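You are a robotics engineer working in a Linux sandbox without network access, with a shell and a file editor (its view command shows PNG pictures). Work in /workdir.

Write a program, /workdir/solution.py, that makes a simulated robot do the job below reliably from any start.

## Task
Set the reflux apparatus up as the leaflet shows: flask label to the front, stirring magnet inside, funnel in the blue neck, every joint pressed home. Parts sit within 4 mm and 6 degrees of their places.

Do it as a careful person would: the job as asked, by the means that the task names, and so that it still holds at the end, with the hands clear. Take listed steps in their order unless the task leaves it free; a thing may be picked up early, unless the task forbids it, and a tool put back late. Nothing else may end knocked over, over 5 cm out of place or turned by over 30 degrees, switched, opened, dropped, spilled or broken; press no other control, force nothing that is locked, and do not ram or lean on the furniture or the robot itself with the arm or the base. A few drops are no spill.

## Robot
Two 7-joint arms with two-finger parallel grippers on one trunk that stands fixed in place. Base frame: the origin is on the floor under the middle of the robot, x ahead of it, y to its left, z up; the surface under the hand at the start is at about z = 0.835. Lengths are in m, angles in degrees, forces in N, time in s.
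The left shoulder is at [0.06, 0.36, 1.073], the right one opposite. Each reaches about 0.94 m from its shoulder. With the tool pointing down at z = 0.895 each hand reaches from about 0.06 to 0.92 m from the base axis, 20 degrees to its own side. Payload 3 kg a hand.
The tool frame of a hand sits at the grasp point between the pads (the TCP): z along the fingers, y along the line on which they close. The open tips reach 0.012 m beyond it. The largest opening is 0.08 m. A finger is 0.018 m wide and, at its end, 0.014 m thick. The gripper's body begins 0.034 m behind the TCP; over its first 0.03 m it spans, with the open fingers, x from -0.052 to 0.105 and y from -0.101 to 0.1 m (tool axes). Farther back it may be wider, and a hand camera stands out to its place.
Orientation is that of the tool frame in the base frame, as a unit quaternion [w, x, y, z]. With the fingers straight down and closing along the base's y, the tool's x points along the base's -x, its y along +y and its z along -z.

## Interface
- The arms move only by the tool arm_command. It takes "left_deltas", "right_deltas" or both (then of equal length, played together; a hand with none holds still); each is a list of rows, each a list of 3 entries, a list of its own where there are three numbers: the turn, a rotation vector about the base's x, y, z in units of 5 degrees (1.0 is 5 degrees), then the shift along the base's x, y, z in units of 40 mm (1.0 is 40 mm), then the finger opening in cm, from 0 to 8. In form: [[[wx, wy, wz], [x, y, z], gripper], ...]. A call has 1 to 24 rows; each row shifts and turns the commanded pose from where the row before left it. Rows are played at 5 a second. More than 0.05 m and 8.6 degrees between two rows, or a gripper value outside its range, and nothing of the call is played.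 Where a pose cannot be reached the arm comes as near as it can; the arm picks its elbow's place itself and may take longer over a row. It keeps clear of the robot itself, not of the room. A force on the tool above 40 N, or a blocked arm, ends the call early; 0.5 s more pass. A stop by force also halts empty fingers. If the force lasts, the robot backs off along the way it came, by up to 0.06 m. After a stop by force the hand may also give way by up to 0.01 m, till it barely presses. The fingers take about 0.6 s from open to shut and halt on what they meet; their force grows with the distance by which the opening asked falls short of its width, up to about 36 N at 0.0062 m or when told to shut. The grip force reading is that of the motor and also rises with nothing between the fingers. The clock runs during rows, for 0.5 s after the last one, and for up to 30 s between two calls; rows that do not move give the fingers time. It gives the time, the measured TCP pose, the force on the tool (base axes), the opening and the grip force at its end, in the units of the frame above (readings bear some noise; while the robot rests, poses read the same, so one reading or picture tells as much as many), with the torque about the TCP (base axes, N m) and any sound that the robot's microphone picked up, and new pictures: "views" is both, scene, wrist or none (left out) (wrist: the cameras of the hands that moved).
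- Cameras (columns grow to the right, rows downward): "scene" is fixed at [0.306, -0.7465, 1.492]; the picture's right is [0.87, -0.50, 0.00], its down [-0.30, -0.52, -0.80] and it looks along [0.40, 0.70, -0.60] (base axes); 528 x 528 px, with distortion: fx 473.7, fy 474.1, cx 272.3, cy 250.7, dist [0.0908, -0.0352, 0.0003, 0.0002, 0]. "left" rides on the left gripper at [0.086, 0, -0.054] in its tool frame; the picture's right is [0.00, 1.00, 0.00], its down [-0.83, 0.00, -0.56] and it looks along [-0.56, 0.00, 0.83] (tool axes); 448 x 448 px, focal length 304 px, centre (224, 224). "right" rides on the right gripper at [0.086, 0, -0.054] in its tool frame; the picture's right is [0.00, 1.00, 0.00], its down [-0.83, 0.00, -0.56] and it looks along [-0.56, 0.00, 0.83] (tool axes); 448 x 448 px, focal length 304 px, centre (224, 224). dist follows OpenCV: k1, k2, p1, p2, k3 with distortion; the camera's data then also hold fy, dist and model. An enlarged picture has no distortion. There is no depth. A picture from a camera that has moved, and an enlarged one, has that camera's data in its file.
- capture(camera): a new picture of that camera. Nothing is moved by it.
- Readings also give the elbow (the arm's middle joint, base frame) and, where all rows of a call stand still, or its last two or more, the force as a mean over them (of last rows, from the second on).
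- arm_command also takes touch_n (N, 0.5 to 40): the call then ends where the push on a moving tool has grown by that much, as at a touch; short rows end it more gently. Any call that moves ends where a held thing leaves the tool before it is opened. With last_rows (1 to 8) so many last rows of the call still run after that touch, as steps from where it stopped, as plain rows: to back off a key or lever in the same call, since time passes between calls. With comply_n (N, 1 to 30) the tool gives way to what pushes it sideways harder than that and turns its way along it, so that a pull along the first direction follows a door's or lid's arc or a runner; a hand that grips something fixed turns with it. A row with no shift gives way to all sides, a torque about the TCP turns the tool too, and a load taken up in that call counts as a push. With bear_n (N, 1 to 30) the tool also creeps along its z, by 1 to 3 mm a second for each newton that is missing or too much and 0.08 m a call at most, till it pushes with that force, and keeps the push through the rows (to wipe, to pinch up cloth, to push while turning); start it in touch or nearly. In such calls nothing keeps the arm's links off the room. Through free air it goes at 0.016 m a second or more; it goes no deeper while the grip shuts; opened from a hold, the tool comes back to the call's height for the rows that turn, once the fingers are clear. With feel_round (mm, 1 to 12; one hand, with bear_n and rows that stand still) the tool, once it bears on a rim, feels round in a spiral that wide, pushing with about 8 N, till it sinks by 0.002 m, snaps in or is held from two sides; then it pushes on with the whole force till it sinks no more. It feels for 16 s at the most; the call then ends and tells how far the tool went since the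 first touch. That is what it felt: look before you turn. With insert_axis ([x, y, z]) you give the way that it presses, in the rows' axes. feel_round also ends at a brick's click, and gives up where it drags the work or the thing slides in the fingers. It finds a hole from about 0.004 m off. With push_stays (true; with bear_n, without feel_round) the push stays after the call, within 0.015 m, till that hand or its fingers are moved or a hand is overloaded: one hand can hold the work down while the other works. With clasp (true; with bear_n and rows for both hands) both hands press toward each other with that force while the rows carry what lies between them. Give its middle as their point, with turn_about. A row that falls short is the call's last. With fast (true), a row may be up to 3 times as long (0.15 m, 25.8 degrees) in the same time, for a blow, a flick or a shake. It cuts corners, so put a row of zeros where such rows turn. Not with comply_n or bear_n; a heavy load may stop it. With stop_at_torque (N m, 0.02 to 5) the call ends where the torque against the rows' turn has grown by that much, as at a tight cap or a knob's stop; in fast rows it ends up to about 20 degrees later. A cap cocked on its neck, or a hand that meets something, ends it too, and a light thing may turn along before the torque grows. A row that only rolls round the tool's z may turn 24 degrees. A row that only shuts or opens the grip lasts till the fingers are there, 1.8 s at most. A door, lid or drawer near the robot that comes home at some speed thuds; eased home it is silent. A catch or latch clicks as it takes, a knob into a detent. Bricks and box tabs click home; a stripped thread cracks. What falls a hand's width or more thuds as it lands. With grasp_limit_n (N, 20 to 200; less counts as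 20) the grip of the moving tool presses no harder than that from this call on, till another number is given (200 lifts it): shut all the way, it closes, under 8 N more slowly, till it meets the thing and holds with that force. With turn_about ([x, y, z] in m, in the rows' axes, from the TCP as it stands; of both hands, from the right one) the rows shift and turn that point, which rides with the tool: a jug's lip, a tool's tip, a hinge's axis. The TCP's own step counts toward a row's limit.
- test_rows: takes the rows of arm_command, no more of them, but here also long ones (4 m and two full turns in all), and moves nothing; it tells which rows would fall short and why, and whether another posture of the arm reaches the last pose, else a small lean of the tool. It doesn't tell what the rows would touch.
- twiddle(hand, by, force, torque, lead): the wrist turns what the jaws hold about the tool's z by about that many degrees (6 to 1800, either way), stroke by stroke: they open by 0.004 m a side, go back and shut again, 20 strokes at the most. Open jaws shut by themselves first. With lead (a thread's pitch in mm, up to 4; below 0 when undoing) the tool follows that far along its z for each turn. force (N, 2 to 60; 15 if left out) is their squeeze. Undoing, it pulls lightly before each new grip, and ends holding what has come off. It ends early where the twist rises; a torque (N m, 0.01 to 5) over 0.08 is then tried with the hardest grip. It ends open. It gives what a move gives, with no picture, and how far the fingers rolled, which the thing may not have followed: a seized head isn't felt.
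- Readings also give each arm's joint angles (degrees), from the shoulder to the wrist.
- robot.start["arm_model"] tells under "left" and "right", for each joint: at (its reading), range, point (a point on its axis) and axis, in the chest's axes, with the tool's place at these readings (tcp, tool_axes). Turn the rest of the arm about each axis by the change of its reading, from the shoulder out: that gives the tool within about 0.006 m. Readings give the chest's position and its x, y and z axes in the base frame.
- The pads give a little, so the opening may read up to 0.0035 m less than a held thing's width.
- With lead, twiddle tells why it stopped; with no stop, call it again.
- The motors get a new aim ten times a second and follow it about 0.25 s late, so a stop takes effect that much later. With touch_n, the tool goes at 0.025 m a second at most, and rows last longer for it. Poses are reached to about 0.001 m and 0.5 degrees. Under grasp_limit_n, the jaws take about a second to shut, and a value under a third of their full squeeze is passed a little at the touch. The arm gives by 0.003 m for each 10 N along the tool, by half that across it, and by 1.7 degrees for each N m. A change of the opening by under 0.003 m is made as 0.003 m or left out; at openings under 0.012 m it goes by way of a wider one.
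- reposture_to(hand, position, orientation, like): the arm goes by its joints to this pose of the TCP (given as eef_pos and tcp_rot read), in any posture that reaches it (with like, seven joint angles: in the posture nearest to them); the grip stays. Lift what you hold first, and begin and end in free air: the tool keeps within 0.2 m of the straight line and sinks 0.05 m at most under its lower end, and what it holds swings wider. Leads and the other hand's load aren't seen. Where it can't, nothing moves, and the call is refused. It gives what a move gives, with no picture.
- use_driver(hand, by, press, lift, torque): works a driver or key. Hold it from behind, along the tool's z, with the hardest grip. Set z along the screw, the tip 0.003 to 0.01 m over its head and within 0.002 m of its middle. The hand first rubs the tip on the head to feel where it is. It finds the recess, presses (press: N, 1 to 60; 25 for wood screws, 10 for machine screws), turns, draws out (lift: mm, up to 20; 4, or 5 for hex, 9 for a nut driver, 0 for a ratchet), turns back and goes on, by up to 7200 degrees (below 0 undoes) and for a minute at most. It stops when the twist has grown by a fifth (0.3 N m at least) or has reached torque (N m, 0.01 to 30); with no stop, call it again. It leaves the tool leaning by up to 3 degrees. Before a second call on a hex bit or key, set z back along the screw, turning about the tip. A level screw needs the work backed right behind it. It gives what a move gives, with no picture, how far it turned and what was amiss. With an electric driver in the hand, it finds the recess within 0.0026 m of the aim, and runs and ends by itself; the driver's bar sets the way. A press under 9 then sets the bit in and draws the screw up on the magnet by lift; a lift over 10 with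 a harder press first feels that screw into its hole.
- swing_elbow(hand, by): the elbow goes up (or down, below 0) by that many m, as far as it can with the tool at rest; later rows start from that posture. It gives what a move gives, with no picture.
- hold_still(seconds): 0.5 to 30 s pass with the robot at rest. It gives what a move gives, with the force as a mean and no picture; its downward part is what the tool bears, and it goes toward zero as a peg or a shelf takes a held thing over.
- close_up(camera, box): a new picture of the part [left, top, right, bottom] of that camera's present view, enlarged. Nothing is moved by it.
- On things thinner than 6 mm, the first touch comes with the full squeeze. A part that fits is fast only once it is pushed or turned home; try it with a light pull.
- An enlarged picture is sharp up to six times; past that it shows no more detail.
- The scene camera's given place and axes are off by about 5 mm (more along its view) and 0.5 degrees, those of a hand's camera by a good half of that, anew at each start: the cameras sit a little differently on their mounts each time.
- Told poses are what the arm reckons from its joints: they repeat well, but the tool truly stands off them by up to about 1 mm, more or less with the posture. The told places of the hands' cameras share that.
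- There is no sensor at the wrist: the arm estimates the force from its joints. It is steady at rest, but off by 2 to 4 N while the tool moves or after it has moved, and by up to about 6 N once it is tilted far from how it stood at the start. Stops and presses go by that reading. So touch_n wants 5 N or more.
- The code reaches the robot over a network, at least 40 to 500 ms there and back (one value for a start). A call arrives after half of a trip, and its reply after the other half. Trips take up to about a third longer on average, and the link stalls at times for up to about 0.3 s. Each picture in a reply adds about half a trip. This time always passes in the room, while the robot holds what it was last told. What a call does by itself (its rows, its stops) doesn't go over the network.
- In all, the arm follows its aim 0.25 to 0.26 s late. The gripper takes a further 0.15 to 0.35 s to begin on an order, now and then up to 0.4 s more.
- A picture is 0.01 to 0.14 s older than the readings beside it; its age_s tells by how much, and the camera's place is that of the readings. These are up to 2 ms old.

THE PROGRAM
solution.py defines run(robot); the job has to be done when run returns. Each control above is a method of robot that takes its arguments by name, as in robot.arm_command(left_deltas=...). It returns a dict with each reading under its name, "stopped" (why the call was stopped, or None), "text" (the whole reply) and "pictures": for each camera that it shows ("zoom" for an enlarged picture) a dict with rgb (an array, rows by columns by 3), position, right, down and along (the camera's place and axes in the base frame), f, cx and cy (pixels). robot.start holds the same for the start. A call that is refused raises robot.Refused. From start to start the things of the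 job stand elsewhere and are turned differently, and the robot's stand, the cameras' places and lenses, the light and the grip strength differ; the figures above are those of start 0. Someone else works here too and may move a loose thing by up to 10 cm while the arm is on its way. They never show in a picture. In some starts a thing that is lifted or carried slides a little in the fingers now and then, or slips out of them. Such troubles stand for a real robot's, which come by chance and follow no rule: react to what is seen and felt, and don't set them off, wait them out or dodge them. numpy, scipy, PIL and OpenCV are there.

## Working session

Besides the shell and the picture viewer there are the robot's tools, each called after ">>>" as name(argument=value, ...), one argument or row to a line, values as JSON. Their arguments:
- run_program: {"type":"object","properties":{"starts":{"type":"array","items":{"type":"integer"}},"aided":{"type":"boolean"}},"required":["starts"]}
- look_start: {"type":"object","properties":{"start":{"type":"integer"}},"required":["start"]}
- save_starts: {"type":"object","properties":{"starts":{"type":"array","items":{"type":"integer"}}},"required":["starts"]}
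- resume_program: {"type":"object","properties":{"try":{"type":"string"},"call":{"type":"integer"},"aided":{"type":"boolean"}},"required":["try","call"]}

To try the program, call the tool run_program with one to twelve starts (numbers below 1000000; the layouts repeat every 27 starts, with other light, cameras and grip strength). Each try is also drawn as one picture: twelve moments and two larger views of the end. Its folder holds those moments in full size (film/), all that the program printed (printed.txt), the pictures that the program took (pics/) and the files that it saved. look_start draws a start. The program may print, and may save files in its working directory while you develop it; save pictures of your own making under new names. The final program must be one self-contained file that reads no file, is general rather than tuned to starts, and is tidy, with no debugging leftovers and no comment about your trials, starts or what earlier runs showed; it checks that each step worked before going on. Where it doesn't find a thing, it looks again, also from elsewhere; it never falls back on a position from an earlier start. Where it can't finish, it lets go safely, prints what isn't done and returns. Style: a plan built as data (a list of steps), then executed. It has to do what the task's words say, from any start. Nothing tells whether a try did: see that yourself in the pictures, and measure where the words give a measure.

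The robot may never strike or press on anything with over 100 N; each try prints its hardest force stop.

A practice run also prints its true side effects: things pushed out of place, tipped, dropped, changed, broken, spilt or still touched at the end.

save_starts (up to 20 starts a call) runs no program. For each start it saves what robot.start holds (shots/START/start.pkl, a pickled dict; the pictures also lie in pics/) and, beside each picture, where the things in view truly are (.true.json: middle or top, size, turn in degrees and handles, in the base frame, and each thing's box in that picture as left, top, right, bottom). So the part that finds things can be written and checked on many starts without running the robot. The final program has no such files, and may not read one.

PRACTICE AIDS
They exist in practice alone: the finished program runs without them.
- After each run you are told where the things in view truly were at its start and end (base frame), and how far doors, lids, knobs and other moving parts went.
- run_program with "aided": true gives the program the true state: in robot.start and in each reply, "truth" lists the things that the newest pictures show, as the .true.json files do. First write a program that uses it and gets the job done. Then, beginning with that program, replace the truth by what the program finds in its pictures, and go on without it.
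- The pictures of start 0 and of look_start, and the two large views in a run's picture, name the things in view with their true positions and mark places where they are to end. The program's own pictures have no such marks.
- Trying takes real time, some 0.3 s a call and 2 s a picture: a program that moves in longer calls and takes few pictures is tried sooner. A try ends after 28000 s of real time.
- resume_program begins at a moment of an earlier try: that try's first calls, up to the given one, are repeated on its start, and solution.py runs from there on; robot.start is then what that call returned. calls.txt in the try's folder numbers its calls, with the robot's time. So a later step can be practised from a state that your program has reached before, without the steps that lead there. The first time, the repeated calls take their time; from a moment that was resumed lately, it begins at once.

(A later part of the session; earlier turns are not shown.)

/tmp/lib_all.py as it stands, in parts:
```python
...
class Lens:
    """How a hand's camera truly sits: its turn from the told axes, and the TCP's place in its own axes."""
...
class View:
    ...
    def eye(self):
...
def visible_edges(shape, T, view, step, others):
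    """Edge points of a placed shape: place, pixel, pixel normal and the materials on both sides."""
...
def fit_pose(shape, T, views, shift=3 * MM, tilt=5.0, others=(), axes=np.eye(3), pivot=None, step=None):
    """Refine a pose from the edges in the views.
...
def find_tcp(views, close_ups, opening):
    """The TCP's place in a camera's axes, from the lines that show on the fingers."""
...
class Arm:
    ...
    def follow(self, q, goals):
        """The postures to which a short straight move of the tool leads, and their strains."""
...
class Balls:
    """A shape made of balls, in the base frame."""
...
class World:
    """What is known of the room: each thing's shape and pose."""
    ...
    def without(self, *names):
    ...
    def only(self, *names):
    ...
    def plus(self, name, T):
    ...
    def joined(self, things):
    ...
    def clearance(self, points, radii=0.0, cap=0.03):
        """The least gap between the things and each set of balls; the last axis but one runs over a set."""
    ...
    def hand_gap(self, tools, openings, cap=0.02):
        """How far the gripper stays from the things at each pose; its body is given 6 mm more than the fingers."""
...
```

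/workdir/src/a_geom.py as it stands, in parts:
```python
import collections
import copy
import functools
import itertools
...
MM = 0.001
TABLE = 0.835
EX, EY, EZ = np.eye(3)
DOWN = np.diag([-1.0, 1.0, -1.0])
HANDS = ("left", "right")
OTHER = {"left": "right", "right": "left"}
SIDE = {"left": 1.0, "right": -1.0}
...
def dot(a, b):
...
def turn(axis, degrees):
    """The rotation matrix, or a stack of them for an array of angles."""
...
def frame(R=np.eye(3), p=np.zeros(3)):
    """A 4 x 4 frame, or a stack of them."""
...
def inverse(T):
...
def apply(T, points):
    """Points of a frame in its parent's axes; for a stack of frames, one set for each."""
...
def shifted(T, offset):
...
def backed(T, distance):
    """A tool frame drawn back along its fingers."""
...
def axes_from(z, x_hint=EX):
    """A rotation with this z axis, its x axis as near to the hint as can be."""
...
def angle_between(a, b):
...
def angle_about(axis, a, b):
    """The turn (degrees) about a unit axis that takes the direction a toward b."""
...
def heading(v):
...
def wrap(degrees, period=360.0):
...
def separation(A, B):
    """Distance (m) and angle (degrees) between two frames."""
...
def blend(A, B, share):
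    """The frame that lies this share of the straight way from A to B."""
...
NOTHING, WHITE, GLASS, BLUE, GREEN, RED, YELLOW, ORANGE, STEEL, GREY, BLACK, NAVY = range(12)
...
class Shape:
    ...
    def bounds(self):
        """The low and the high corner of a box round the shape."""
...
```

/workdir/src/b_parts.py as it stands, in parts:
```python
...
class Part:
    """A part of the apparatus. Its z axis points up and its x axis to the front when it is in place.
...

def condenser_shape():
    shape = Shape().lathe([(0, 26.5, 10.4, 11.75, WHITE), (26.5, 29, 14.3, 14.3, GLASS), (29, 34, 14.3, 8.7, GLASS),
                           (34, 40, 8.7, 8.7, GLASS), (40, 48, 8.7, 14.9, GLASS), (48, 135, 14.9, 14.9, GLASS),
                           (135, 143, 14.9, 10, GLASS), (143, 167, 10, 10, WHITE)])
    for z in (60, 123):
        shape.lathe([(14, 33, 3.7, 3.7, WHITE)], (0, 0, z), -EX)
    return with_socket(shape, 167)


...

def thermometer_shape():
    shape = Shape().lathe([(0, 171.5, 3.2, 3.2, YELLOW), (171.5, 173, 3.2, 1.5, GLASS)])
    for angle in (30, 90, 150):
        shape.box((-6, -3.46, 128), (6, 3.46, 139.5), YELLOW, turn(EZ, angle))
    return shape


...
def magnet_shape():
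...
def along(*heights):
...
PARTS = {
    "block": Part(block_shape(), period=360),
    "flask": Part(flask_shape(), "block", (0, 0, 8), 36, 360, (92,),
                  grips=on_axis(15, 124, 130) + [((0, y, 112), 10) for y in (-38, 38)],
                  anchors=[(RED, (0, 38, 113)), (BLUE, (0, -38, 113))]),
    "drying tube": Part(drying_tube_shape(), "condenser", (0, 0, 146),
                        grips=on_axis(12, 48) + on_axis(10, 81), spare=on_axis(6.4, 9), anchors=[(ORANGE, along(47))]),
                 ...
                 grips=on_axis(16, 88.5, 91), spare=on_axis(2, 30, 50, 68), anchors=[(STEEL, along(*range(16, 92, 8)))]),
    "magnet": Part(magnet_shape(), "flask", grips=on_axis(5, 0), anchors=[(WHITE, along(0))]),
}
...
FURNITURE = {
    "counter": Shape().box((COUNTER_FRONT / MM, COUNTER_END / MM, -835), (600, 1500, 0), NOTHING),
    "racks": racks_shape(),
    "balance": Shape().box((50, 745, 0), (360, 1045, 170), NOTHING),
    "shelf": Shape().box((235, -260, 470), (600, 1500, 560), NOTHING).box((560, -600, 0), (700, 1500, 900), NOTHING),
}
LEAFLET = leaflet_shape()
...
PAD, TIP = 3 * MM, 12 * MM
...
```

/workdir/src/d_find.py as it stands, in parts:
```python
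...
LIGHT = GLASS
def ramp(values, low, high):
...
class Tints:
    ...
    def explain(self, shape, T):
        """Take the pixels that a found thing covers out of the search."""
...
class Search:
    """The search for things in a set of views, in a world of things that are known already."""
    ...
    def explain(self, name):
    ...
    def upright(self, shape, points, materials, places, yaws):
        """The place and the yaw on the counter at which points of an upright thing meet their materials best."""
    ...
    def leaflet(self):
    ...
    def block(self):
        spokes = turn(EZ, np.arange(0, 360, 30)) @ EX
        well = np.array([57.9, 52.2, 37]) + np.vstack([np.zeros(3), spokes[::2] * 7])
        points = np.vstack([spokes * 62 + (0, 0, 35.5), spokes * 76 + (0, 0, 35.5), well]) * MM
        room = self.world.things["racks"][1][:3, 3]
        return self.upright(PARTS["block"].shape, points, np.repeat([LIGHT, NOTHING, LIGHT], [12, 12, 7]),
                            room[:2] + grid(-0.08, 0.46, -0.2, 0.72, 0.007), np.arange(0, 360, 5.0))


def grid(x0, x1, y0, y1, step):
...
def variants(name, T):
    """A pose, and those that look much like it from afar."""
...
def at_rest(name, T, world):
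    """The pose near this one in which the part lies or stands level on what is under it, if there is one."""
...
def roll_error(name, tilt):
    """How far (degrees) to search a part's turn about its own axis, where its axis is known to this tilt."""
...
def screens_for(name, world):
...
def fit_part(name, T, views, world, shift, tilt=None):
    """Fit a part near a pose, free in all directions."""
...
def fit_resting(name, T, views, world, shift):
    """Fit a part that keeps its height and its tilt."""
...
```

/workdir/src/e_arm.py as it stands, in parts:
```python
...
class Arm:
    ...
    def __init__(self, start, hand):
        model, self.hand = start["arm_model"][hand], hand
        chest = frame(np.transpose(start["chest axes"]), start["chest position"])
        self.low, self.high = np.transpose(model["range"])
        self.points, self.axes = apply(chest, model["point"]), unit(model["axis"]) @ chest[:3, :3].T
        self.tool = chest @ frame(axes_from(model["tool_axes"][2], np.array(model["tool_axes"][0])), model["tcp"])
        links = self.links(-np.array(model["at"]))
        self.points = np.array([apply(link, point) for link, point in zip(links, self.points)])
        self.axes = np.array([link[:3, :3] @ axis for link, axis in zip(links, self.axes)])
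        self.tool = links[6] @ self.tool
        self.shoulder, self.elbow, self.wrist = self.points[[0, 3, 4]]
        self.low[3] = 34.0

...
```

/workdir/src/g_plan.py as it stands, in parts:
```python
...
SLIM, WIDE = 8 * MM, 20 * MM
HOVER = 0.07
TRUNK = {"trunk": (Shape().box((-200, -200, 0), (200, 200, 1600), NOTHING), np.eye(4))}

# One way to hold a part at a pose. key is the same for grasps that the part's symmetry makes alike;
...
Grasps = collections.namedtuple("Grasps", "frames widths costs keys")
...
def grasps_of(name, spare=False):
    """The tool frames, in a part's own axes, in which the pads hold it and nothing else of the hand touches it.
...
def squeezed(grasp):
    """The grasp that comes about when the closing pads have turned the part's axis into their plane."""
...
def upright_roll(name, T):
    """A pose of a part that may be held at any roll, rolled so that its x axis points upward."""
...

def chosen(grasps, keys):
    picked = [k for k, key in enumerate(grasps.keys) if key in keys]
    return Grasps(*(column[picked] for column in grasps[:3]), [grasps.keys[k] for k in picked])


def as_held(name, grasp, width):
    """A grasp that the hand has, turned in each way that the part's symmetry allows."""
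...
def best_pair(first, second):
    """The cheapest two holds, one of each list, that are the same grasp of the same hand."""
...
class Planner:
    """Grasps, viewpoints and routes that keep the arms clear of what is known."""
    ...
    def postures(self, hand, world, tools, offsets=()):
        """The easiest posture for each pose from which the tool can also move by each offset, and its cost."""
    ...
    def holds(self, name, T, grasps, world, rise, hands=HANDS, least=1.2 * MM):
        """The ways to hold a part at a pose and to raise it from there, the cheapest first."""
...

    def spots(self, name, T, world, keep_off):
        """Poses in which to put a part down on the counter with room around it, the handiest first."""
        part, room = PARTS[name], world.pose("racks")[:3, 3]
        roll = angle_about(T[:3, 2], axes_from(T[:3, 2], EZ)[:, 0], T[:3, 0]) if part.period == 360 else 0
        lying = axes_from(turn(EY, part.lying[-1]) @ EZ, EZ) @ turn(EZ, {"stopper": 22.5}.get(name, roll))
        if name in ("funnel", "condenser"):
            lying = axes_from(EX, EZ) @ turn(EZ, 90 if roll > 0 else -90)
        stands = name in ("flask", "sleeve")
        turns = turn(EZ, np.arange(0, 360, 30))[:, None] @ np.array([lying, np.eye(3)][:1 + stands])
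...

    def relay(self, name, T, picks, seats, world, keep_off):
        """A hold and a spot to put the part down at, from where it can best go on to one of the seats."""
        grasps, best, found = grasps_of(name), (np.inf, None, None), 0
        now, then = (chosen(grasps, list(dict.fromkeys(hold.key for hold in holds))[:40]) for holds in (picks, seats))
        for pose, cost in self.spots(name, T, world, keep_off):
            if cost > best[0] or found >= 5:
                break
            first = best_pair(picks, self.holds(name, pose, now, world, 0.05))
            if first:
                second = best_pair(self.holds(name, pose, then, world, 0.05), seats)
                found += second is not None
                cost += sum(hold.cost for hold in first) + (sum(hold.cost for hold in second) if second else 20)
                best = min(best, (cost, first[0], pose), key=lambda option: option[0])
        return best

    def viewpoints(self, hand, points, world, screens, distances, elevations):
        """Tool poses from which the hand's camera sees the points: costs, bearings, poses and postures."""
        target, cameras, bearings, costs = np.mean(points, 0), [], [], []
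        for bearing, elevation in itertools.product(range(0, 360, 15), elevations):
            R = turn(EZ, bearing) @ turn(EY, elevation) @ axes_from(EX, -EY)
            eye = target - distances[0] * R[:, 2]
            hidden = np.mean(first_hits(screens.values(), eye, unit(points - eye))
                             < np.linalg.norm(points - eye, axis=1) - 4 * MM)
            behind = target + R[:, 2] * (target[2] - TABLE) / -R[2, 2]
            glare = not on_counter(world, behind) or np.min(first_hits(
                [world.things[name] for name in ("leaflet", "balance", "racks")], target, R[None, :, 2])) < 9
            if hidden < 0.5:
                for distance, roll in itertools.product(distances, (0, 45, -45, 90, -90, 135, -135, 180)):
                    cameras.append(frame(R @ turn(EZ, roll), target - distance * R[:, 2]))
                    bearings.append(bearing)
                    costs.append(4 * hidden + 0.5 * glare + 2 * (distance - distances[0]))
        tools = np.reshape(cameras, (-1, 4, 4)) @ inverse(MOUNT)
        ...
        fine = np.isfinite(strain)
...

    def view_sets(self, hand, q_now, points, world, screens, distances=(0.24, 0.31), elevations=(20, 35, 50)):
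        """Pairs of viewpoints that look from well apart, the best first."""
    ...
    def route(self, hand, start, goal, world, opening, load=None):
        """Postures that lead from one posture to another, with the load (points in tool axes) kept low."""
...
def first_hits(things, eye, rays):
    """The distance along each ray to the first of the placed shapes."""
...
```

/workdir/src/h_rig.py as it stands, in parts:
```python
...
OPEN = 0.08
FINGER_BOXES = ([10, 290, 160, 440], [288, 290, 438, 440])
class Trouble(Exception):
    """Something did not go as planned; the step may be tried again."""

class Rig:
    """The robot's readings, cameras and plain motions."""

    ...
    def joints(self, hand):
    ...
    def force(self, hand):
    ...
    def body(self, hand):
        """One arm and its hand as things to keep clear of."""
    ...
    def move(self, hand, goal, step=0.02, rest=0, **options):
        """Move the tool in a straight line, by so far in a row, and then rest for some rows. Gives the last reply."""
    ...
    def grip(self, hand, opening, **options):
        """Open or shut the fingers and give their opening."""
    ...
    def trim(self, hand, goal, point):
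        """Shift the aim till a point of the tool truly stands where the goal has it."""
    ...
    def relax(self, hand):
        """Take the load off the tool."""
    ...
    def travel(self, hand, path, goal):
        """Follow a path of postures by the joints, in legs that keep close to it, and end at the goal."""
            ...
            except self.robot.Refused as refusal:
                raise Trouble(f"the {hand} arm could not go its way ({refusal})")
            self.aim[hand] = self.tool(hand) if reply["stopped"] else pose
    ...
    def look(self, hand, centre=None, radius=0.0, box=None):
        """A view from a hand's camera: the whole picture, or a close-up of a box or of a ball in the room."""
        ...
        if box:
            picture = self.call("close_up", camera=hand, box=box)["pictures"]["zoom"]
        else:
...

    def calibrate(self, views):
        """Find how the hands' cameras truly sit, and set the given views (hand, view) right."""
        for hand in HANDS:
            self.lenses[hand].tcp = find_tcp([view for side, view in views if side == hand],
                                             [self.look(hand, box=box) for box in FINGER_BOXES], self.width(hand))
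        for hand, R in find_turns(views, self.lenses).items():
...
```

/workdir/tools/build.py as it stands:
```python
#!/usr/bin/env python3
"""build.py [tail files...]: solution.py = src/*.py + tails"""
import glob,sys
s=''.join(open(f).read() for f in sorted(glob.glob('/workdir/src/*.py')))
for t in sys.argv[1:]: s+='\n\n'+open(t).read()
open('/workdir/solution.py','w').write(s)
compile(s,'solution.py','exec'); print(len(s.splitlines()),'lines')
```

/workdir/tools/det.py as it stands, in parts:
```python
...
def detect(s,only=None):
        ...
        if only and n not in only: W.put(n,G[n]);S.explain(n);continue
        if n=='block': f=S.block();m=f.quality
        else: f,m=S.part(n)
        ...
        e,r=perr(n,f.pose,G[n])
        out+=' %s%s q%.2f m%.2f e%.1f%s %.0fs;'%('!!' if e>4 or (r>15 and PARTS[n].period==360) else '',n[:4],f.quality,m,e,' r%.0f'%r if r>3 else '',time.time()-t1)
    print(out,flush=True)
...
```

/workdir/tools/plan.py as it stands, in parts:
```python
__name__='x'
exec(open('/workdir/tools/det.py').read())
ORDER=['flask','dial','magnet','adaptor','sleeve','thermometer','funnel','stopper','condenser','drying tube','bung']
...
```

```bash
cd /workdir; cat > src/i_bench.py <<'E'


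# ---------------------------------------------------------------- keeping track of things

PARK = {hand: frame(DOWN, (0.40, 0.42 * SIDE[hand], 1.2)) for hand in HANDS}
STATIONS = {hand: [frame(turn(EZ, yaw) @ DOWN, (x, y, 1.14)) for x, y, yaw in stations] for hand, stations in (
    ("right", [(0.56, -0.50, 0), (0.56, -0.22, 0), (0.69, -0.10, -90), (0.70, -0.36, -90), (0.70, -0.40, 0),
               (0.70, -0.58, 90), (0.70, -0.30, 90), (0.69, -0.12, 20)]),
    ("left", [(0.56, 0.27, 0), (0.56, 0.0, 0), (0.69, 0.08, 90), (0.70, 0.22, 0), (0.70, 0.36, -90), (0.69, 0.10, -90)]))}
SURE, PLAUSIBLE = 0.42, 0.28

Held = collections.namedtuple("Held", "hand name grasp width")


class Bench:
    """Knows where things are, looks for them again when they have moved, and takes the arms past them."""

    def __init__(self, robot):
        self.rig = Rig(robot)
        self.planner = Planner(self.rig.arms)
        self.world = World()
        self.tower = ["block"]
        self.lost = set()
        self.held = None

    def loose(self):
        return [name for name in PARTS if name in self.world.things and name not in self.tower]

    def middle(self, name):
        return apply(self.world.pose(name), PARTS[name].shape.middle)

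    def held_pose(self):
        return self.rig.tool(self.held.hand) @ inverse(self.held.grasp)

    def put(self, name, T):
        """Note a part's pose; the whole tower goes along with any of its parts."""
        if name in self.tower and name in self.world.things:
            change = T @ inverse(self.world.pose(name))
            for other in self.tower:
                self.world.put(other, change @ self.world.pose(other))
        self.world.put(name, T)

    def around(self, hand):
        """All that a hand has to keep clear of."""
        world = self.world.joined(self.rig.body(OTHER[hand]))
        return world.plus(self.held.name, self.held_pose()) if self.held and self.held.hand != hand else world

    def go(self, hand, tool, q):
        """Take a hand, and what it holds, to a pose with about this posture."""
        load = None
        if self.held and self.held.hand == hand:
            skin = PARTS[self.held.name].shape.skin(0.008)
            load = apply(inverse(self.held.grasp), skin[::1 + len(skin) // 200])
        path = self.planner.route(hand, self.rig.joints(hand), self.rig.arms[hand].follow(q, tool)[0],
                                  self.around(hand).joined(TRUNK), self.rig.width(hand), load)
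        if path is None:
            raise Trouble(f"the {hand} hand finds no free way")
        self.rig.travel(hand, path, tool)
        self.rig.move(hand, tool)

    def reach(self, hand, tool):
        """Take a hand to a pose in its easiest posture."""
        (q,), (cost,) = self.planner.postures(hand, self.around(hand), tool[None])
        if not np.isfinite(cost):
            raise Trouble(f"the {hand} hand cannot reach a pose")
        self.go(hand, tool, q)

    def park(self, hand):
        if separation(self.rig.tool(hand), PARK[hand])[0] > 0.02:
            self.reach(hand, PARK[hand])

    def survey(self):
        """Look over the whole counter, set the cameras right and find the room and the parts."""
        views, close_ups = [], {hand: [] for hand in HANDS}
        for hand, stations in STATIONS.items():
            self.rig.move(OTHER[hand], PARK[OTHER[hand]], 0.04)
            for k, station in enumerate(stations):
                self.rig.move(hand, station, 0.04, rest=1)
                views.append((hand, self.rig.look(hand)))
                close_ups[hand] += [self.rig.look(hand, box=box) for box in FINGER_BOXES if k in (1, 2)]
        self.rig.move(hand, PARK[hand], 0.04)
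        self.rig.calibrate(views, close_ups)
        views = [view for _, view in views]
        racks = Search(views, World()).racks()
        if racks.quality < 0.3:
            raise Trouble("the racks are not to be seen")
        self.world = World({name: (shape, racks.pose) for name, shape in FURNITURE.items()})
        self.world.things["leaflet"] = (LEAFLET, Search(views, self.world).leaflet().pose)
        self.lost = set(PARTS)
        self.search(list(PARTS), views)
        self.find_lost()

    def search(self, names, views, region=None):
        """Search views for lost parts. One that shows only faintly is noted, but stays lost."""
        gone = [*names, *self.tower] if "block" in names else names
        search = Search(views, self.world.without(*gone))
        for name in names:
            fit, merit = search.block() if name == "block" else search.part(name, region)
            if merit > (SURE if name in self.world.things else PLAUSIBLE):
                self.put(name, fit.pose)
                search.world.put(name, fit.pose)
                search.explain(name)
            if merit > SURE:
                self.lost.discard(name)

    def find_lost(self):
        """Look for each lost part near where it last was, and then all over the counter."""
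        for name in [name for name in PARTS if name in self.lost and name in self.world.things]:
            centre, views = self.middle(name) * (1, 1, 0) + (TABLE + 0.02) * EZ, []
            for view in self.views_of(centre):
                views.append(view)
                if len(views) in (3, 6):
                    self.search([name], views, (centre, 0.2))
                if name not in self.lost:
                    break
        if self.lost:
            self.search([name for name in PARTS if name in self.lost], list(self.views_of_all()))
        if self.lost:
            raise Trouble("not to be found: " + ", ".join(sorted(self.lost)))

    def free_hands(self):
        return [hand for hand in HANDS if not (self.held and self.held.hand == hand)]

    def views_of(self, centre):
        """Up to six views of a place from all round, taken as they are asked for."""
        hand = max(self.free_hands(), key=lambda hand: SIDE[hand] * centre[1])
        if not self.held:
            self.park(OTHER[hand])
        self.rig.grip(hand, OPEN)
        world, taken = self.around(hand), []
        costs, bearings, tools, q = self.planner.viewpoints(hand, centre + 0.03 * np.vstack([np.eye(3), -np.eye(3)[:2]]), world,
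                                                            screens_for(None, world), (0.26, 0.33), (45, 65))
        while len(taken) < 6 and len(costs) and np.isfinite(costs.min()):
            crowding = sum(ramp(abs(wrap(bearings - bearing)), 110, 0) for bearing in taken)
            k = np.argmin(costs + 3 * crowding + 0.004 * abs(q - self.rig.joints(hand)).max(1))
            costs[abs(q - q[k]).max(1) < 25] = np.inf
            with contextlib.suppress(Trouble):
                self.go(hand, tools[k], q[k])
                taken.append(bearings[k])
                yield self.rig.look(hand)

    def views_of_all(self):
        """Views of the whole counter, each from a little beside the survey's station."""
        for hand in self.free_hands():
            if not self.held:
                self.park(OTHER[hand])
            self.rig.grip(hand, OPEN)
            for station in STATIONS[hand]:
                station = shifted(station, self.planner.rng.uniform(-0.03, 0.03, 3))
                if self.around(hand).hand_gap(station[None], OPEN)[0] > 0.018:
                    with contextlib.suppress(Trouble):
                        self.reach(hand, station)
                        yield self.rig.look(hand)

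    def look_at(self, hand, name, T):
        """A close view of a part at a pose."""
        shape = PARTS[name].shape
        return self.rig.look(hand, apply(T, shape.middle), shape.extent + 0.015)

    def confirm(self, hand, name, shift=2.5 * MM):
        """See that a part is where it is thought to be, and note its exact pose; else it is lost."""
        T = self.world.pose(name)
        views = [self.look_at(hand, name, T)]
        fits = [refit(name, start, views, self.world, shift) for start in variants(name, T)]
        fit = max(fits, key=lambda fit: fit.quality + 0.08 * (fit is fits[0]))
        if fit.quality < SURE:
            self.lost.add(name)
            raise Trouble(f"the {name} is not where it was")
        self.put(name, fit.pose)

    def fit_held(self, views, shift, tilt):
        """Measure how the held part sits between the pads. Gives the fit's quality."""
        hand, name, _, _ = self.held
        T, tool, part = self.held_pose(), self.rig.tool(hand), PARTS[name]
        axes, pivot = axes_from(T[:3, 2], tool[:3, 1]), apply(inverse(T), apply(tool, PAD * EZ))
        roll = roll_error(name, 2.0) if part.period == 360 else max(part.period / 3, 0.01)
        fits = [fit_pose(part.shape, start, views, np.multiply(shift, (0.6, 1, 1)), [tilt, 0.4 * tilt, roll],
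                         screens_for(name, self.world), axes, apply(inverse(start) @ T, pivot))
                for start in variants(name, T)]
        fit = max(fits, key=lambda fit: fit.quality + 0.1 * (fit is fits[0]))
        if fit.quality > PLAUSIBLE:
            self.held = self.held._replace(grasp=inverse(fit.pose) @ tool)
        return fit.quality

    def stations(self, name, T, host_top):
        """Pairs of viewpoints from which the other hand sees a held part and its host."""
        hand, shape = OTHER[self.held.hand], PARTS[name].shape
        tip = apply(T, shape.bounds[0] * EZ) if name != "magnet" else T[:3, 3]
        points = np.array([host_top, host_top + 4 * MM * EZ, tip, tip + 8 * MM * EZ, apply(T, shape.middle)])
        points[2:] += 0.0
        world = self.around(hand)
        screens = screens_for(name, world.without(PARTS[name].host, "flask", "block"))
        return self.planner.view_sets(hand, self.rig.joints(hand), points, world, screens)

    def observe(self, name, stations, mouth):
        """Measure with the other hand's camera how the held part stands over its host."""
        hand, host, groups = OTHER[self.held.hand], PARTS[name].host, []
        shape, T = PARTS[name].shape, self.held_pose()
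        low, high = mouth - 0.04 * EZ, apply(T, shape.bounds[1] * EZ)
        radius = max(np.linalg.norm(high - low) / 2 + 0.01, 0.085 * (host in ("block", "flask")))
        for tool, q in stations:
            self.go(hand, tool, q)
            groups.append([self.rig.look(hand, (low + high) / 2, radius)])
            if radius > 0.07 and name != "flask":
                groups[-1].append(self.rig.look(hand, mouth + 0.01 * EZ, 0.035))
        views = [view for group in groups for view in group]
        others = [*screens_for(host, self.world), (shape, T)]
        fit = fit_upright(host, self.world.pose(host), views, others, 3 * MM)
        if fit.quality < PLAUSIBLE:
            self.lost.add("block")
            raise Trouble(f"the {host} is not where it was")
        self.put(host, fit.pose)
        for group in groups:
            offset = fit_pose(PARTS[host].shape, fit.pose, group[-1:], [MM, MM, 0.01 * MM], 0.01, others,
                              group[0].pose[:3, :3]).pose[:3, 3] - fit.pose[:3, 3]
            for view in group:
                view.pose = shifted(view.pose, -offset)
        if self.fit_held(views, 2.5 * MM, 4) < SURE and self.fit_held(views, 6 * MM, 12) < PLAUSIBLE:
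            raise Trouble(f"the {name} does not show in the hand")
E
cat > src/j_job.py <<'E'


# ---------------------------------------------------------------- the job

GATE = 15 * MM
TOUCH = 8.0


class Job(Bench):
    """The handling of the parts."""

    def creep(self, hand, goal, slack):
        """Move gently to a pose. Gives whether the tool came within the slack of it before it touched anything."""
        reply = self.rig.move(hand, goal, 0.01, touch_n=TOUCH)
        return not reply["stopped"] or separation(self.rig.tool(hand), goal)[0] < slack

    def descend(self, hand, name, goal, slack=4 * MM):
        """Creep from the present pose to one at a part; where something is in the way, go back."""
        start = self.rig.aim[hand]
        if not self.creep(hand, goal, slack):
            self.rig.move(hand, start)
            self.lost.add(name)
            raise Trouble(f"something is in the way at the {name}")

    def take(self, name, hold):
        """Pick a part up."""
        hand, before = hold.hand, self.world.pose(name)
        self.park(OTHER[hand])
        self.rig.grip(hand, hold.opening)
        self.go(hand, shifted(hold.tool, hold.away), hold.q)
        self.confirm(hand, name)
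        T = self.world.pose(name)
        tool = carried(name, before, T) @ hold.tool
        grasp = Grasps((inverse(T) @ tool)[None], np.array([hold.width]), np.zeros(1), [None])
        if angle_between(before[:3, 2], T[:3, 2]) > 30 or not self.planner.holds(name, T, grasp, self.world, hold.rise, [hand], 0):
            raise Replan
        hover = shifted(tool, hold.away)
        self.rig.move(hand, shifted(tool, 0.4 * hold.away) if separation(hover, self.rig.aim[hand])[0] < MM else hover)
        self.descend(hand, name, tool)
        try:
            self.confirm(hand, name, 1.5 * MM)
            if np.linalg.norm(apply(inverse(self.world.pose(name)) @ T, PARTS[name].shape.middle) - PARTS[name].shape.middle) > 5 * MM:
                raise Trouble(f"the {name} has moved")
            width = self.rig.grip(hand, 0, grasp_limit_n=200)
            if not 1.5 * MM < width < hold.width + 4 * MM:
                self.lost.add(name)
                raise Trouble(f"the fingers missed the {name}")
        except Trouble:
            self.rig.grip(hand, hold.opening)
            self.rig.move(hand, hover)
            raise
        self.held = Held(hand, name, squeezed(inverse(T) @ self.rig.tool(hand)), width + 2 * MM)
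        del self.world.things[name]
        self.rig.move(hand, shifted(self.rig.aim[hand], hold.rise * EZ), 0.01, rest=1)
        self.check_grip()
        self.fit_held([self.look_at(hand, name, self.held_pose())], 2 * MM, 5)

    def check_grip(self):
        """See that the held part is still between the fingers; else it is lost."""
        if self.held and self.rig.width(self.held.hand) < 0.5 * self.held.width - 1.5 * MM + 1.5 * MM * (self.held.width < 0.01):
            name, T = self.held.name, self.held_pose()
            self.held = None
            self.world.put(name, shifted(T, (TABLE - apply(T, PARTS[name].shape.skin(0.008))[:, 2].min()) * EZ))
            self.lost.add(name)
            raise Trouble(f"the {name} has slipped out of the fingers")

    def let_go(self, hold, T):
        """Open the fingers at a part's new pose and draw the hand away."""
        hand, name = self.held.hand, self.held.name
        self.rig.relax(hand)
        self.rig.grip(hand, hold.opening)
        self.held = None
        self.world.put(name, T)
        self.rig.move(hand, shifted(self.rig.aim[hand], hold.away), 0.01)

    def ways_to(self, T, rise):
        """The ways to bring the held part to a pose, or to one that is like it."""
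        hand, name, grasp, width = self.held
        return self.planner.holds(name, T, as_held(name, grasp, width), self.world, rise, [hand], 0.3 * MM)

    def put_down(self, spot=None, keep_off={}):
        """Lay the held part on the counter: at this pose if it can be, else wherever there is room."""
        hand, name = self.held.hand, self.held.name
        self.park(OTHER[hand])
        spots = [pose for pose, _ in self.planner.spots(name, self.held_pose(), self.world, keep_off)]
        for T in spots if spot is None else [spot, *spots]:
            for hold in self.ways_to(shifted(T, 1.5 * MM * EZ), 0.05)[:1]:
                self.go(hand, shifted(hold.tool, 0.05 * EZ), hold.q)
                self.check_grip()
                self.creep(hand, shifted(hold.tool, -1.5 * MM * EZ), 0)
                self.let_go(hold, T)
                with contextlib.suppress(Trouble):
                    self.confirm(hand, name, 5 * MM)
                return self.find_lost()
        raise Trouble(f"there is no room to put the {name} down")

    def nudge(self, name, stroke):
        """Press the shut fingertips on a lying part and slide it along."""
        hand, first = stroke.hand, stroke.tools[0]
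        self.park(OTHER[hand])
        self.rig.grip(hand, 0)
        self.go(hand, backed(first, HOVER), stroke.q)
        before = self.world.pose(name)
        self.confirm(hand, name)
        T = self.world.pose(name)
        if angle_between(before[:3, 2], T[:3, 2]) > 8:
            raise Replan
        offset = (self.middle(name) - apply(before, PARTS[name].shape.middle)) * (1, 1, 0)
        self.rig.move(hand, backed(shifted(first, offset), 0.03))
        self.descend(hand, name, shifted(first, offset), 8 * MM)
        offset[2] = max(self.rig.aim[hand][2, 3] - first[2, 3], 0) - 4 * MM
        for tool in corners(stroke.tools):
            if self.rig.move(hand, shifted(tool, offset), 0.008)["stopped"]:
                break
        self.world.put(name, frame(p=offset * (1, 1, 0)) @ tool @ inverse(first) @ before)
        self.rig.move(hand, backed(self.rig.aim[hand], HOVER), 0.01)
        with contextlib.suppress(Trouble):
            self.confirm(hand, name, 5 * MM)
        self.find_lost()

    def picks(self, name, spare=False):
        T = upright_roll(name, self.world.pose(name))
        foot = apply(T, PARTS[name].shape.skin(0.008))[:, 2].min()
        rise = 0.035 + max(TABLE + 0.05 - foot, 0) * (0.4 if abs(T[2, 2]) < 0.7 else 1)
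        return T, self.planner.holds(name, T, grasps_of(name, spare), self.world, rise)

    def fetch(self, name, seats=None, keep_off={}, waiting=()):
        """Take a part in a grasp that suits one of the seats; with no seats, just move it to a free spot.

        A part that the fingers cannot get at is slid into the open, or its neighbours are moved away.
        """
        for _ in range(10):
            with contextlib.suppress(Replan):
                T, picks = self.picks(name)
                pair = best_pair(picks, seats or [])
                if pair and pair[0].cost + pair[1].cost < 2.6:
                    return self.take(name, pair[0])
                if not picks or (seats and not pair):
                    lying = abs(T[2, 2]) < 0.7 and name not in ("flask", "dial") and not picks
                    stroke = self.planner.nudge(name, T, self.world) if lying else None
                    if stroke and stroke.worth > 1:
                        self.nudge(name, stroke)
                        continue
                    picks = picks or self.picks(name, spare=True)[1]
                cost, hold, spot = self.planner.relay(name, T, picks, seats, self.world, keep_off)
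                if pair and pair[0].cost + pair[1].cost < cost + 1.5:
                    return self.take(name, pair[0])
                if hold is None:
                    self.make_room(name, keep_off, waiting)
                    continue
                self.take(name, hold)
                self.put_down(spot, keep_off)
                if seats is None:
                    return
        raise Trouble(f"the {name} cannot be taken in a fitting grasp")

    def make_room(self, name, keep_off, waiting):
        """Move the neighbour that hems a part in most, or else slide the part as far as it goes."""
        top = self.middle(name) + np.outer([0, 0.05, 0.1], EZ)
        gaps = {other: self.world.only(other).clearance(top, np.array([0.03, 0.08, 0.08]), 0.1)
                for other in self.loose() if other not in (name, *waiting)}
        if gaps and min(gaps.values()) < 0.05 and len(waiting) < 2:
            zone = {"zone": (Balls(top[:1], np.array([0.12])), np.eye(4))}
            return self.fetch(min(gaps, key=gaps.get), None, {**keep_off, **zone}, (*waiting, name))
        stroke = self.planner.nudge(name, self.world.pose(name), self.world)
        if stroke is None:
            raise Trouble(f"the fingers cannot get at the {name}")
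        self.nudge(name, stroke)

    def seat(self, name):
        """Where a part belongs; for the magnet, where it is let go."""
        host = self.world.pose(PARTS[name].host)
        R = axes_from(host[:3, 2], self.world.pose("flask" if "flask" in self.tower else "block")[:3, 0])
        return frame(R @ turn(EX, 90 * (name == "magnet")), apply(host, PARTS[name].seat[:3, 3]))

    def seat_for_held(self):
        """The held part's seat, turned as near to how it is held as its symmetry allows."""
        name, now = self.held.name, self.held_pose()
        seat, period = self.seat(name), PARTS[name].period
        roll = angle_about(seat[:3, 2], seat[:3, 0], now[:3, 0])
        return seat @ frame(turn(EZ, roll - wrap(roll, period) if period else roll))

    def line_up(self, name):
        """Bring the held part over its host, and set it right by the other hand's camera."""
        hand, part = self.held.hand, PARTS[name]
        up = (part.dip + GATE) * EZ
        ways = self.ways_to(self.seat(name), part.dip + GATE)
        if not ways:
            self.put_down()
            raise Replan
        self.park(OTHER[hand])
        self.go(hand, shifted(ways[0].tool, up), ways[0].q)
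        self.check_grip()
        self.rig.grip(OTHER[hand], OPEN)
        mouth = self.mouth(name)
        for stations in self.stations(name, self.held_pose(), mouth):
            with contextlib.suppress(NoWay):
                for _ in range(4):
                    self.observe(name, stations, mouth)
                    stations.reverse()
                    seat = self.seat_for_held()
                    hand_goal, now = seat @ self.held.grasp, self.held_pose()
                    grasp = Grasps(self.held.grasp[None], np.array([self.held.width]), np.zeros(1), [None])
                    ways = self.planner.holds(name, seat, grasp, self.world, part.dip + GATE, [hand], -MM)
                    distance, angle = separation(now, shifted(seat, up))
                    if not ways or angle > 25:
                        raise Replan
                    self.rig.move(hand, shifted(hand_goal, up), 0.01, rest=1)
                    if distance < 4 * MM and angle < 3:
                        return ways[0]
        raise Trouble(f"the {name} cannot be lined up")

    def mouth(self, name):
        """The middle of the opening that takes a part."""
        return self.seat(name)[:3, 3] + (PARTS[name].dip - 0.012 * (name == "magnet")) * EZ

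    def press(self, hand):
        """Push down, harder and harder, till a joint snaps home. Gives whether it did."""
        for _ in range(14):
            if "snap" in self.rig.heard or self.rig.force(hand)[2] > 32:
                break
            if self.rig.move(hand, shifted(self.rig.aim[hand], -2.5 * MM * EZ), rest=1)["stopped"]:
                break
        return "snap" in self.rig.heard

    def install(self, name):
        """Fetch a part and press it home in its host."""
        part = PARTS[name]
        if not self.held:
            self.fetch(name, self.planner.holds(name, self.seat(name), grasps_of(name), self.world, part.dip + GATE))
        hand, hold = self.held.hand, self.line_up(name)
        seat, tip = self.seat_for_held(), apply(inverse(self.held.grasp), np.zeros(3))
        gate = self.rig.aim[hand]
        near = shifted(hold.tool, (part.dip + 3 * MM) * EZ)
        self.rig.move(hand, near, 0.005, rest=1)
        self.rig.trim(hand, near, tip)
        self.rig.heard = ""
        goal = shifted(self.rig.aim[hand], -(part.dip + 2 * MM) * EZ)
        if name != "magnet":
            if not self.creep(hand, goal, 4 * MM):
                self.rig.move(hand, gate, 0.01)
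                raise Trouble(f"the {name} does not go into the {part.host}")
            snapped = self.press(hand)
            print(name, "snapped" if snapped else "NO SNAP")
        self.let_go(hold, seat if name != "magnet" else shifted(seat, -0.14 * EZ))
        self.tower.append(name)

    def block_goal(self):
        """The place for the block, its front toward the robot, that needs the fewest parts moved, and the way there."""
        start, room = self.world.pose("block")[:3, 3], self.world.pose("racks")[:3, 3]
        options = []
        for X, Y in grid(0.01, 0.15, 0.24, 0.37, 0.02):
            goal = room + (X, Y, 0)
            lane = np.linspace(start, goal, 12) + 0.02 * EZ
            zone = {"lane": (Balls(np.vstack([lane, goal + 0.02 * EZ]), np.r_[np.full(12, 0.095), 0.11]), np.eye(4))}
            blockers = [name for name in self.loose()
                        if World(zone).clearance(apply(self.world.pose(name), PARTS[name].shape.skin(0.008))) < 0]
            tight = self.world.only("racks", "leaflet").clearance(lane[3:], 0.075) < 0
            options.append((len(blockers) + ("flask" in blockers) + 5 * tight + 8 * abs(goal[0] - 0.68) + 4 * abs(goal[1]),
                            frame(turn(EZ, 180), goal), zone, blockers))
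        return min(options, key=lambda option: option[0])[1:]

    def set_up(self, name):
        """Clear the way, and drag the block by its rim to where both hands can work on it."""
        goal, zone, blockers = self.block_goal()
        zone["room"] = (Balls(goal[None, :3, 3], np.array([0.16])), np.eye(4))
        for blocker in blockers:
            self.fetch(blocker, None, zone)
        for _ in range(6):
            distance, angle = separation(self.world.pose(name), goal)
            if distance < 0.02 and angle < 2.5:
                return
            with contextlib.suppress(Replan):
                self.drag(name, self.planner.haul(self.world.pose(name), goal, self.world))
        raise Trouble("the block does not come to its place")

    def drag(self, name, stroke):
        if stroke is None:
            raise Trouble("the block cannot be moved")
        hand, before = stroke.hand, self.world.pose(name)
        self.park(OTHER[hand])
        self.rig.grip(hand, RIM_OPENING)
        self.go(hand, backed(stroke.tools[0], HOVER), stroke.q)
        self.confirm(hand, name)
        if separation(before, self.world.pose(name))[0] > 4 * MM:
            raise Replan
        self.descend(hand, name, stroke.tools[0])
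        try:
            self.confirm(hand, name)
            if not 0.012 < self.rig.grip(hand, 0, grasp_limit_n=28) < 0.03:
                self.lost.add(name)
                raise Trouble("the fingers missed the block's rim")
            for tool in stroke.tools[[0, -1]]:
                self.rig.move(hand, shifted(tool, -3 * MM * EZ), 0.015)
            moved = self.rig.tool(hand) @ inverse(stroke.tools[0]) @ before
            self.put(name, frame(axes_from(EZ, moved[:3, 0]), (*moved[:2, 3], before[2, 3])))
        finally:
            self.rig.relax(hand)
            self.rig.grip(hand, RIM_OPENING)
            self.rig.move(hand, backed(self.rig.aim[hand], HOVER))
        self.confirm(hand, name, 5 * MM)

    def attempt(self, step):
        """Carry a step out, starting over after each trouble. Gives whether it was done."""
        for _ in range(8):
            try:
                self.check_grip()
                if self.held and self.held.name != step.part:
                    self.put_down()
                if self.world.things:
                    self.find_lost()
                step.action(self, *filter(None, [step.part]))
                return True
            except Trouble as trouble:
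                print(f"{step.text}: {trouble}")
        return False


Step = collections.namedtuple("Step", "text action part")
PLAN = [
    Step("find the parts", Job.survey, None),
    Step("set the heating block up", Job.set_up, "block"),
    Step("flask into the block, label to the front", Job.install, "flask"),
    Step("dial thermometer into the block's well", Job.install, "dial"),
    Step("stirring magnet into the flask", Job.install, "magnet"),
    Step("adaptor into the red neck", Job.install, "adaptor"),
    Step("sleeve onto the adaptor", Job.install, "sleeve"),
    Step("stem thermometer through the sleeve", Job.install, "thermometer"),
    Step("funnel into the blue neck", Job.install, "funnel"),
    Step("stopper into the funnel", Job.install, "stopper"),
    Step("condenser into the middle neck", Job.install, "condenser"),
    Step("drying tube onto the condenser", Job.install, "drying tube"),
    Step("bung into the drying tube", Job.install, "bung"),
]


def run(robot):
    job = Job(robot)
    for k, step in enumerate(PLAN):
        if not job.attempt(step):
            print("Not done: " + "; ".join(step.text for step in PLAN[k:]))
            break
    for hand in HANDS:
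        with contextlib.suppress(Trouble):
            job.park(hand)
E
python3 - <<'E'
p='/workdir/src/a_geom.py';s=open(p).read()
s=s.replace("import collections\n","import collections\nimport contextlib\n");open(p,'w').write(s)
p='/workdir/src/b_parts.py';s=open(p).read()
s=s.replace('Part(magnet_shape(), "flask", grips','Part(magnet_shape(), "flask", (0, 0, 148), 0, grips');open(p,'w').write(s)
p='/workdir/src/i_bench.py';s=open(p).read()
s=s.replace('raise Trouble(f"the {hand} hand finds no free way")','raise NoWay(f"the {hand} hand finds no free way")').replace('raise Trouble(f"the {hand} hand cannot reach','raise NoWay(f"the {hand} hand cannot reach').replace("        points[2:] += 0.0\n","")
s=s.replace("with contextlib.suppress(Trouble):\n                self.go(hand, tools[k]","with contextlib.suppress(NoWay):\n                self.go(hand, tools[k]").replace("with contextlib.suppress(Trouble):\n                        self.reach","with contextlib.suppress(NoWay):\n                        self.reach")
open(p,'w').write(s)
p='/workdir/src/h_rig.py';s=open(p).read()
s=s.replace('''class Rig:''','''class NoWay(Trouble):
    """An arm cannot get to a pose; nothing has been touched."""


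class Replan(Trouble):
    """A closer look has shown that the move has to be planned anew."""


class Rig:''')
s=s.replace('raise Trouble(f"the {hand} arm could not go','raise NoWay(f"the {hand} arm could not go')
s=s.replace('''    def calibrate(self, views):''','''    def calibrate(self, views, close_ups):''').replace('''find_tcp([view for side, view in views if side == hand],
                                             [self.look(hand, box=box) for box in FINGER_BOXES], self.width(hand))''','''find_tcp([view for side, view in views if side == hand], close_ups[hand], self.width(hand))''')
open(p,'w').write(s)
p='/workdir/src/d_find.py';s=open(p).read()
s=s.replace('''        return self.upright(PARTS["block"].shape, points, np.repeat([LIGHT, NOTHING, LIGHT], [12, 12, 7]),
                            room[:2] + grid(-0.08, 0.46, -0.2, 0.72, 0.007), np.arange(0, 360, 5.0))
''','''        fit = self.upright(PARTS["block"].shape, points, np.repeat([LIGHT, NOTHING, LIGHT], [12, 12, 7]),
                           room[:2] + grid(-0.08, 0.46, -0.2, 0.72, 0.007), np.arange(0, 360, 5.0))
        return fit, fit.quality
''')
s+='''

def fit_upright(name, T, views, others, shift):
    """Fit a part of the tower, which stays upright."""
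    part = PARTS[name]
    yaw = 0.01 if name not in ("block", "flask") else 0.5 * shift / MM
    return fit_pose(part.shape, T, views, [shift, shift, 0.3 * shift], [0.01, 0.01, yaw], others, pivot=np.zeros(3))


def refit(name, T, views, world, shift):
    """Fit a part near a pose; if it lies level there, it is taken to stay so."""
    if name == "block":
        return fit_upright(name, T, views, screens_for(name, world), shift)
    rest = at_rest(name, T, world)
    return fit_part(name, T, views, world, shift) if rest is None else fit_resting(name, rest, views, world, shift)
'''
open(p,'w').write(s)
p='/workdir/src/g_plan.py';s=open(p).read()
s=s.replace("HOVER = 0.07\n","HOVER = 0.07\nRIM_OPENING = 0.045\n")
s=s.replace('''def chosen(''','''def carried(name, before, after):
    """The least motion that takes a part from one pose to another that looks the same as the second."""
    if PARTS[name].period == 360:
        return after @ inverse(before)
    middle = PARTS[name].shape.middle * EZ
    R = turn(np.cross(before[:3, 2], after[:3, 2]) + 1e-12, angle_between(before[:3, 2], after[:3, 2]))
    return frame(R, apply(after, middle) - R @ apply(before, middle))


def corners(tools):
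    """Of a series of poses, the first, the last and those at which the way changes."""
    steps = inverse(tools[:-1]) @ tools[1:]
    return tools[np.r_[True, abs(steps[1:] - steps[:-1]).max((1, 2)) > 0.005, True]]


def chosen(''')
s=s.replace('''    def spots(self''','''    def haul(self, start, goal, world):
        """A stroke that takes the block by its rim toward a pose."""
        def left(T):
            return np.dot(separation(T, goal), (10, 1 / 60))
        others, series = world.without("block"), []
        skin = PARTS["block"].shape.skin(0.012)
        rims = [frame(turn(EZ, angle)) @ frame(turn(EZ, flip) @ DOWN, (0.056, 0, 0.033))
                for angle in (0, 90, 180, 270) for flip in (90, -90)]
        for end in (goal, frame(start[:3, :3], goal[:3, 3]), blend(frame(start[:3, :3], goal[:3, 3]), goal, 0.3)):
            poses = np.array([blend(start, end, share) for share in np.linspace(0, 1, 2 + int(8 * left(start)))])
            gaps = others.without("counter").clearance(apply(poses, skin))
            poses = poses[:np.r_[gaps > min(gaps[0] - 2 * MM, 2 * MM), False].argmin()]
            series += [(poses @ rim, [left(start) - left(T) + (left(T) < 0.01) for T in poses]) for rim in rims]
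        return self.stroke(series, others, RIM_OPENING)

    def spots(self''')
a=s.index('    def relay(self');b=s.index('    def viewpoints(')
s=s[:a]+'''    def relay(self, name, T, picks, seats, world, keep_off):
        """A hold and a spot to put the part down at, from where it can best go on to one of the seats, if any."""
        def alike(holds):
            return chosen(grasps_of(name, holds[0].key[0]), list(dict.fromkeys(hold.key for hold in holds))[:40])
        best, found = (np.inf, None, None), 0
        for pose, cost in self.spots(name, T, world, keep_off) if picks else ():
            if cost > best[0] or found >= 5:
                break
            first = best_pair(picks, self.holds(name, shifted(pose, 1.5 * MM * EZ), alike(picks), world, 0.05))
            if first:
                second = best_pair(self.holds(name, pose, alike(seats), world, 0.05), seats) if seats else ()
                found += second is not None
                cost += sum(hold.cost for hold in first) + (20 if second is None else sum(hold.cost for hold in second))
                best = min(best, (cost, first[0], pose), key=lambda option: option[0])
        return best

'''+s[b:]
s=s.replace("first_hits(screens.values(), eye","first_hits(screens, eye")
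open(p,'w').write(s)
p='/workdir/tools/det.py';s=open(p).read()
s=s.replace("f=S.block();m=f.quality","f,m=S.block()");open(p,'w').write(s)
E
cat > exp/tail.py <<'E'
import os,time,pickle,traceback
np.set_printoptions(precision=2,suppress=True,linewidth=220)
_S={'calls':0,'job':None,'pic':0,'t0':time.time()}
def _log(*a):
    j=_S['job'];print('[%d %.0fs c%.0f]'%(_S['calls'],j.rig.readings['time'] if j else 0,time.process_time()),*a,flush=True)
def _mm(v): return (np.asarray(v)*1e3).round(1)
def _d(A,B): d,a=separation(A,B);return '%.1fmm %.1fd'%(d*1e3,a)
def _overlay(tag,views,shape,T,others=()):
    ims=[]
    for view in views[:4]:
        im=view.rgb.copy();d=np.linalg.norm(apply(T,shape.middle)-view.eye)
        for q in visible_edges(shape,T,view,max(6*d/view.f,0.0003),others)[1]: cv2.circle(im,(int((q[0]-.5)*16),int((q[1]-.5)*16)),14,(255,0,255),-1,cv2.LINE_AA,4)
        ims.append(im)
    os.makedirs('ov',exist_ok=True);cv2.imwrite('ov/%04d_%s.jpg'%(_S['calls'],tag.replace(' ','_')),np.hstack(ims)[...,::-1])
def _wrap(cls,name,after=None,before=None):
    f=getattr(cls,name) if cls else globals()[name]
    def g(*a,**k):
        st=before(*a,**k) if before else None
        r=f(*a,**k)
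        if after: after(r,st,*a,**k)
        return r
    if cls: setattr(cls,name,g)
    else: globals()[name]=g
def _call(r,st,rig,control,**k):
    _S['calls']+=1
    if r.get('stopped'): _log('  STOP',control,r['stopped'][:90])
    if r.get('heard'): _log('  HEARD',r['heard'])
_wrap(Rig,'call',_call)
def _refit(r,st,name,T,views,world,shift):
    _log('  refit',name,'q%.2f'%r.quality,_d(T@frame(p=PARTS[name].shape.middle),r.pose@frame(p=PARTS[name].shape.middle)));_overlay('refit_'+name+'_%.2f'%r.quality,views,PARTS[name].shape,r.pose)
_wrap(None,'refit',_refit)
def _fup(r,st,name,T,views,others,shift):
    if len(views)>1: _log('  host',name,'q%.2f'%r.quality,np.array(r.by_view),_mm(r.pose[:3,3]-T[:3,3]),'%.1fd'%separation(T,r.pose)[1]);_overlay('host_'+name,views,PARTS[name].shape,r.pose,others)
_wrap(None,'fit_upright',_fup)
def _fh(r,st,j,views,shift,tilt):
    T=j.held_pose();_log('  held',j.held.name,'q%.2f'%r,'tip',_mm(T[:3,3]-st[:3,3]),'%.1fd'%separation(T,st)[1],'w%.1f'%(j.rig.width(j.held.hand)*1e3));_overlay('held_'+j.held.name,views,PARTS[j.held.name].shape,T)
_wrap(Bench,'fit_held',_fh,lambda j,*a:j.held_pose())
def _part(r,st,S,name='block',region=None):
    T=r[0].pose;_log('  search',name,len(S.views),'q%.2f m%.2f'%(r[0].quality,r[1]),_mm(apply(T,PARTS[name].shape.middle)),T[:3,2],'%.0f'%heading(T[:3,0]))
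_wrap(Search,'part',_part);_wrap(Search,'block',_part)
def _hd(h): return '%s tilt%.0f cost%.2f key%s open%.0f'%(h.hand,angle_between(h.tool[:3,2],-EZ),h.cost,h.key,h.opening*1e3)
_wrap(Job,'take',None,lambda j,n,h:_log(' take',n,_hd(h)))
_wrap(Job,'put_down',None,lambda j,spot=None,*a:_log(' put_down',j.held.name,spot is not None and _mm(spot[:3,3])))
_wrap(Job,'nudge',None,lambda j,n,s:_log(' nudge',n,s.hand,'%.2f'%s.worth,len(s.tools),_d(s.tools[0],s.tools[-1])))
_wrap(Job,'drag',None,lambda j,n,s:s and _log(' drag',s.hand,'%.2f'%s.worth,_d(s.tools[0],s.tools[-1])))
_wrap(Job,'block_goal',lambda r,st,j:_log(' goal',_mm(r[0][:3,3]),r[2]))
_wrap(Job,'line_up',lambda r,st,j,n:_log(' lined',_hd(r)))
def _state(j,hand):
    if not j.held: return ''
    try: s=j.seat_for_held();T=j.held_pose()
    except KeyError: return ''
    return 'tip-seat %s %.1fd F%s w%.1f'%(_mm(T[:3,3]-s[:3,3]),separation(T,s)[1],j.rig.force(hand),j.rig.width(hand)*1e3)
_wrap(Job,'press',lambda r,st,j,h:_log('  pressed',r,_state(j,h)),lambda j,h:_log('  press',_state(j,h)))
_wrap(Rig,'trim',lambda r,st,rig,h,*a:_log('  trimmed',_state(_S['job'],h)),lambda rig,h,*a:_log('  trim',_state(_S['job'],h)))
def _save(j,k):
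    pickle.dump(dict(k=k,calls=_S['calls'],poses={n:T for n,(s,T) in j.world.things.items()},tower=j.tower,lost=j.lost,held=j.held and tuple(j.held),
        lenses={h:(l.turn,l.tcp) for h,l in j.rig.lenses.items()},aim=j.rig.aim,jaws=j.rig.jaws,readings={a:b for a,b in j.rig.readings.items() if a!='pictures'}),open('ck_%d.pkl'%_S['calls'],'wb'))
def _attempt(j,step):
    _S['job']=j;_log('STEP',step.text);_save(j,[s.text for s in _PLAN].index(step.text))
_wrap(Job,'attempt',None,_attempt)
_PLAN=list(PLAN);_run=run
def run(robot):
    global Job,PLAN
    if 'arm_model' not in robot.start or robot.start['time']>0:
        c=pickle.load(open(open('/workdir/resume.txt').read().strip(),'rb'));robot.start={**c['readings'],**robot.start};J=Job
        def Job(robot):
            j=J(robot);j.tower,j.lost,j.held=c['tower'],c['lost'],c['held'] and Held(*c['held']);j.rig.aim,j.rig.jaws=c['aim'],c['jaws']
            j.rig.lenses={h:Lens(*l) for h,l in c['lenses'].items()}
            j.world=World({n:(PARTS[n].shape if n in PARTS else FURNITURE.get(n,LEAFLET),T) for n,T in c['poses'].items()});return j
        PLAN=PLAN[c['k']:];_S['calls']=c['calls']
    _run(robot);_save(_S['job'],len(_PLAN));_log('END real %.0fs'%(time.time()-_S['t0']))
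E
python3 tools/build.py exp/tail.py
```

```text
2541 lines
```

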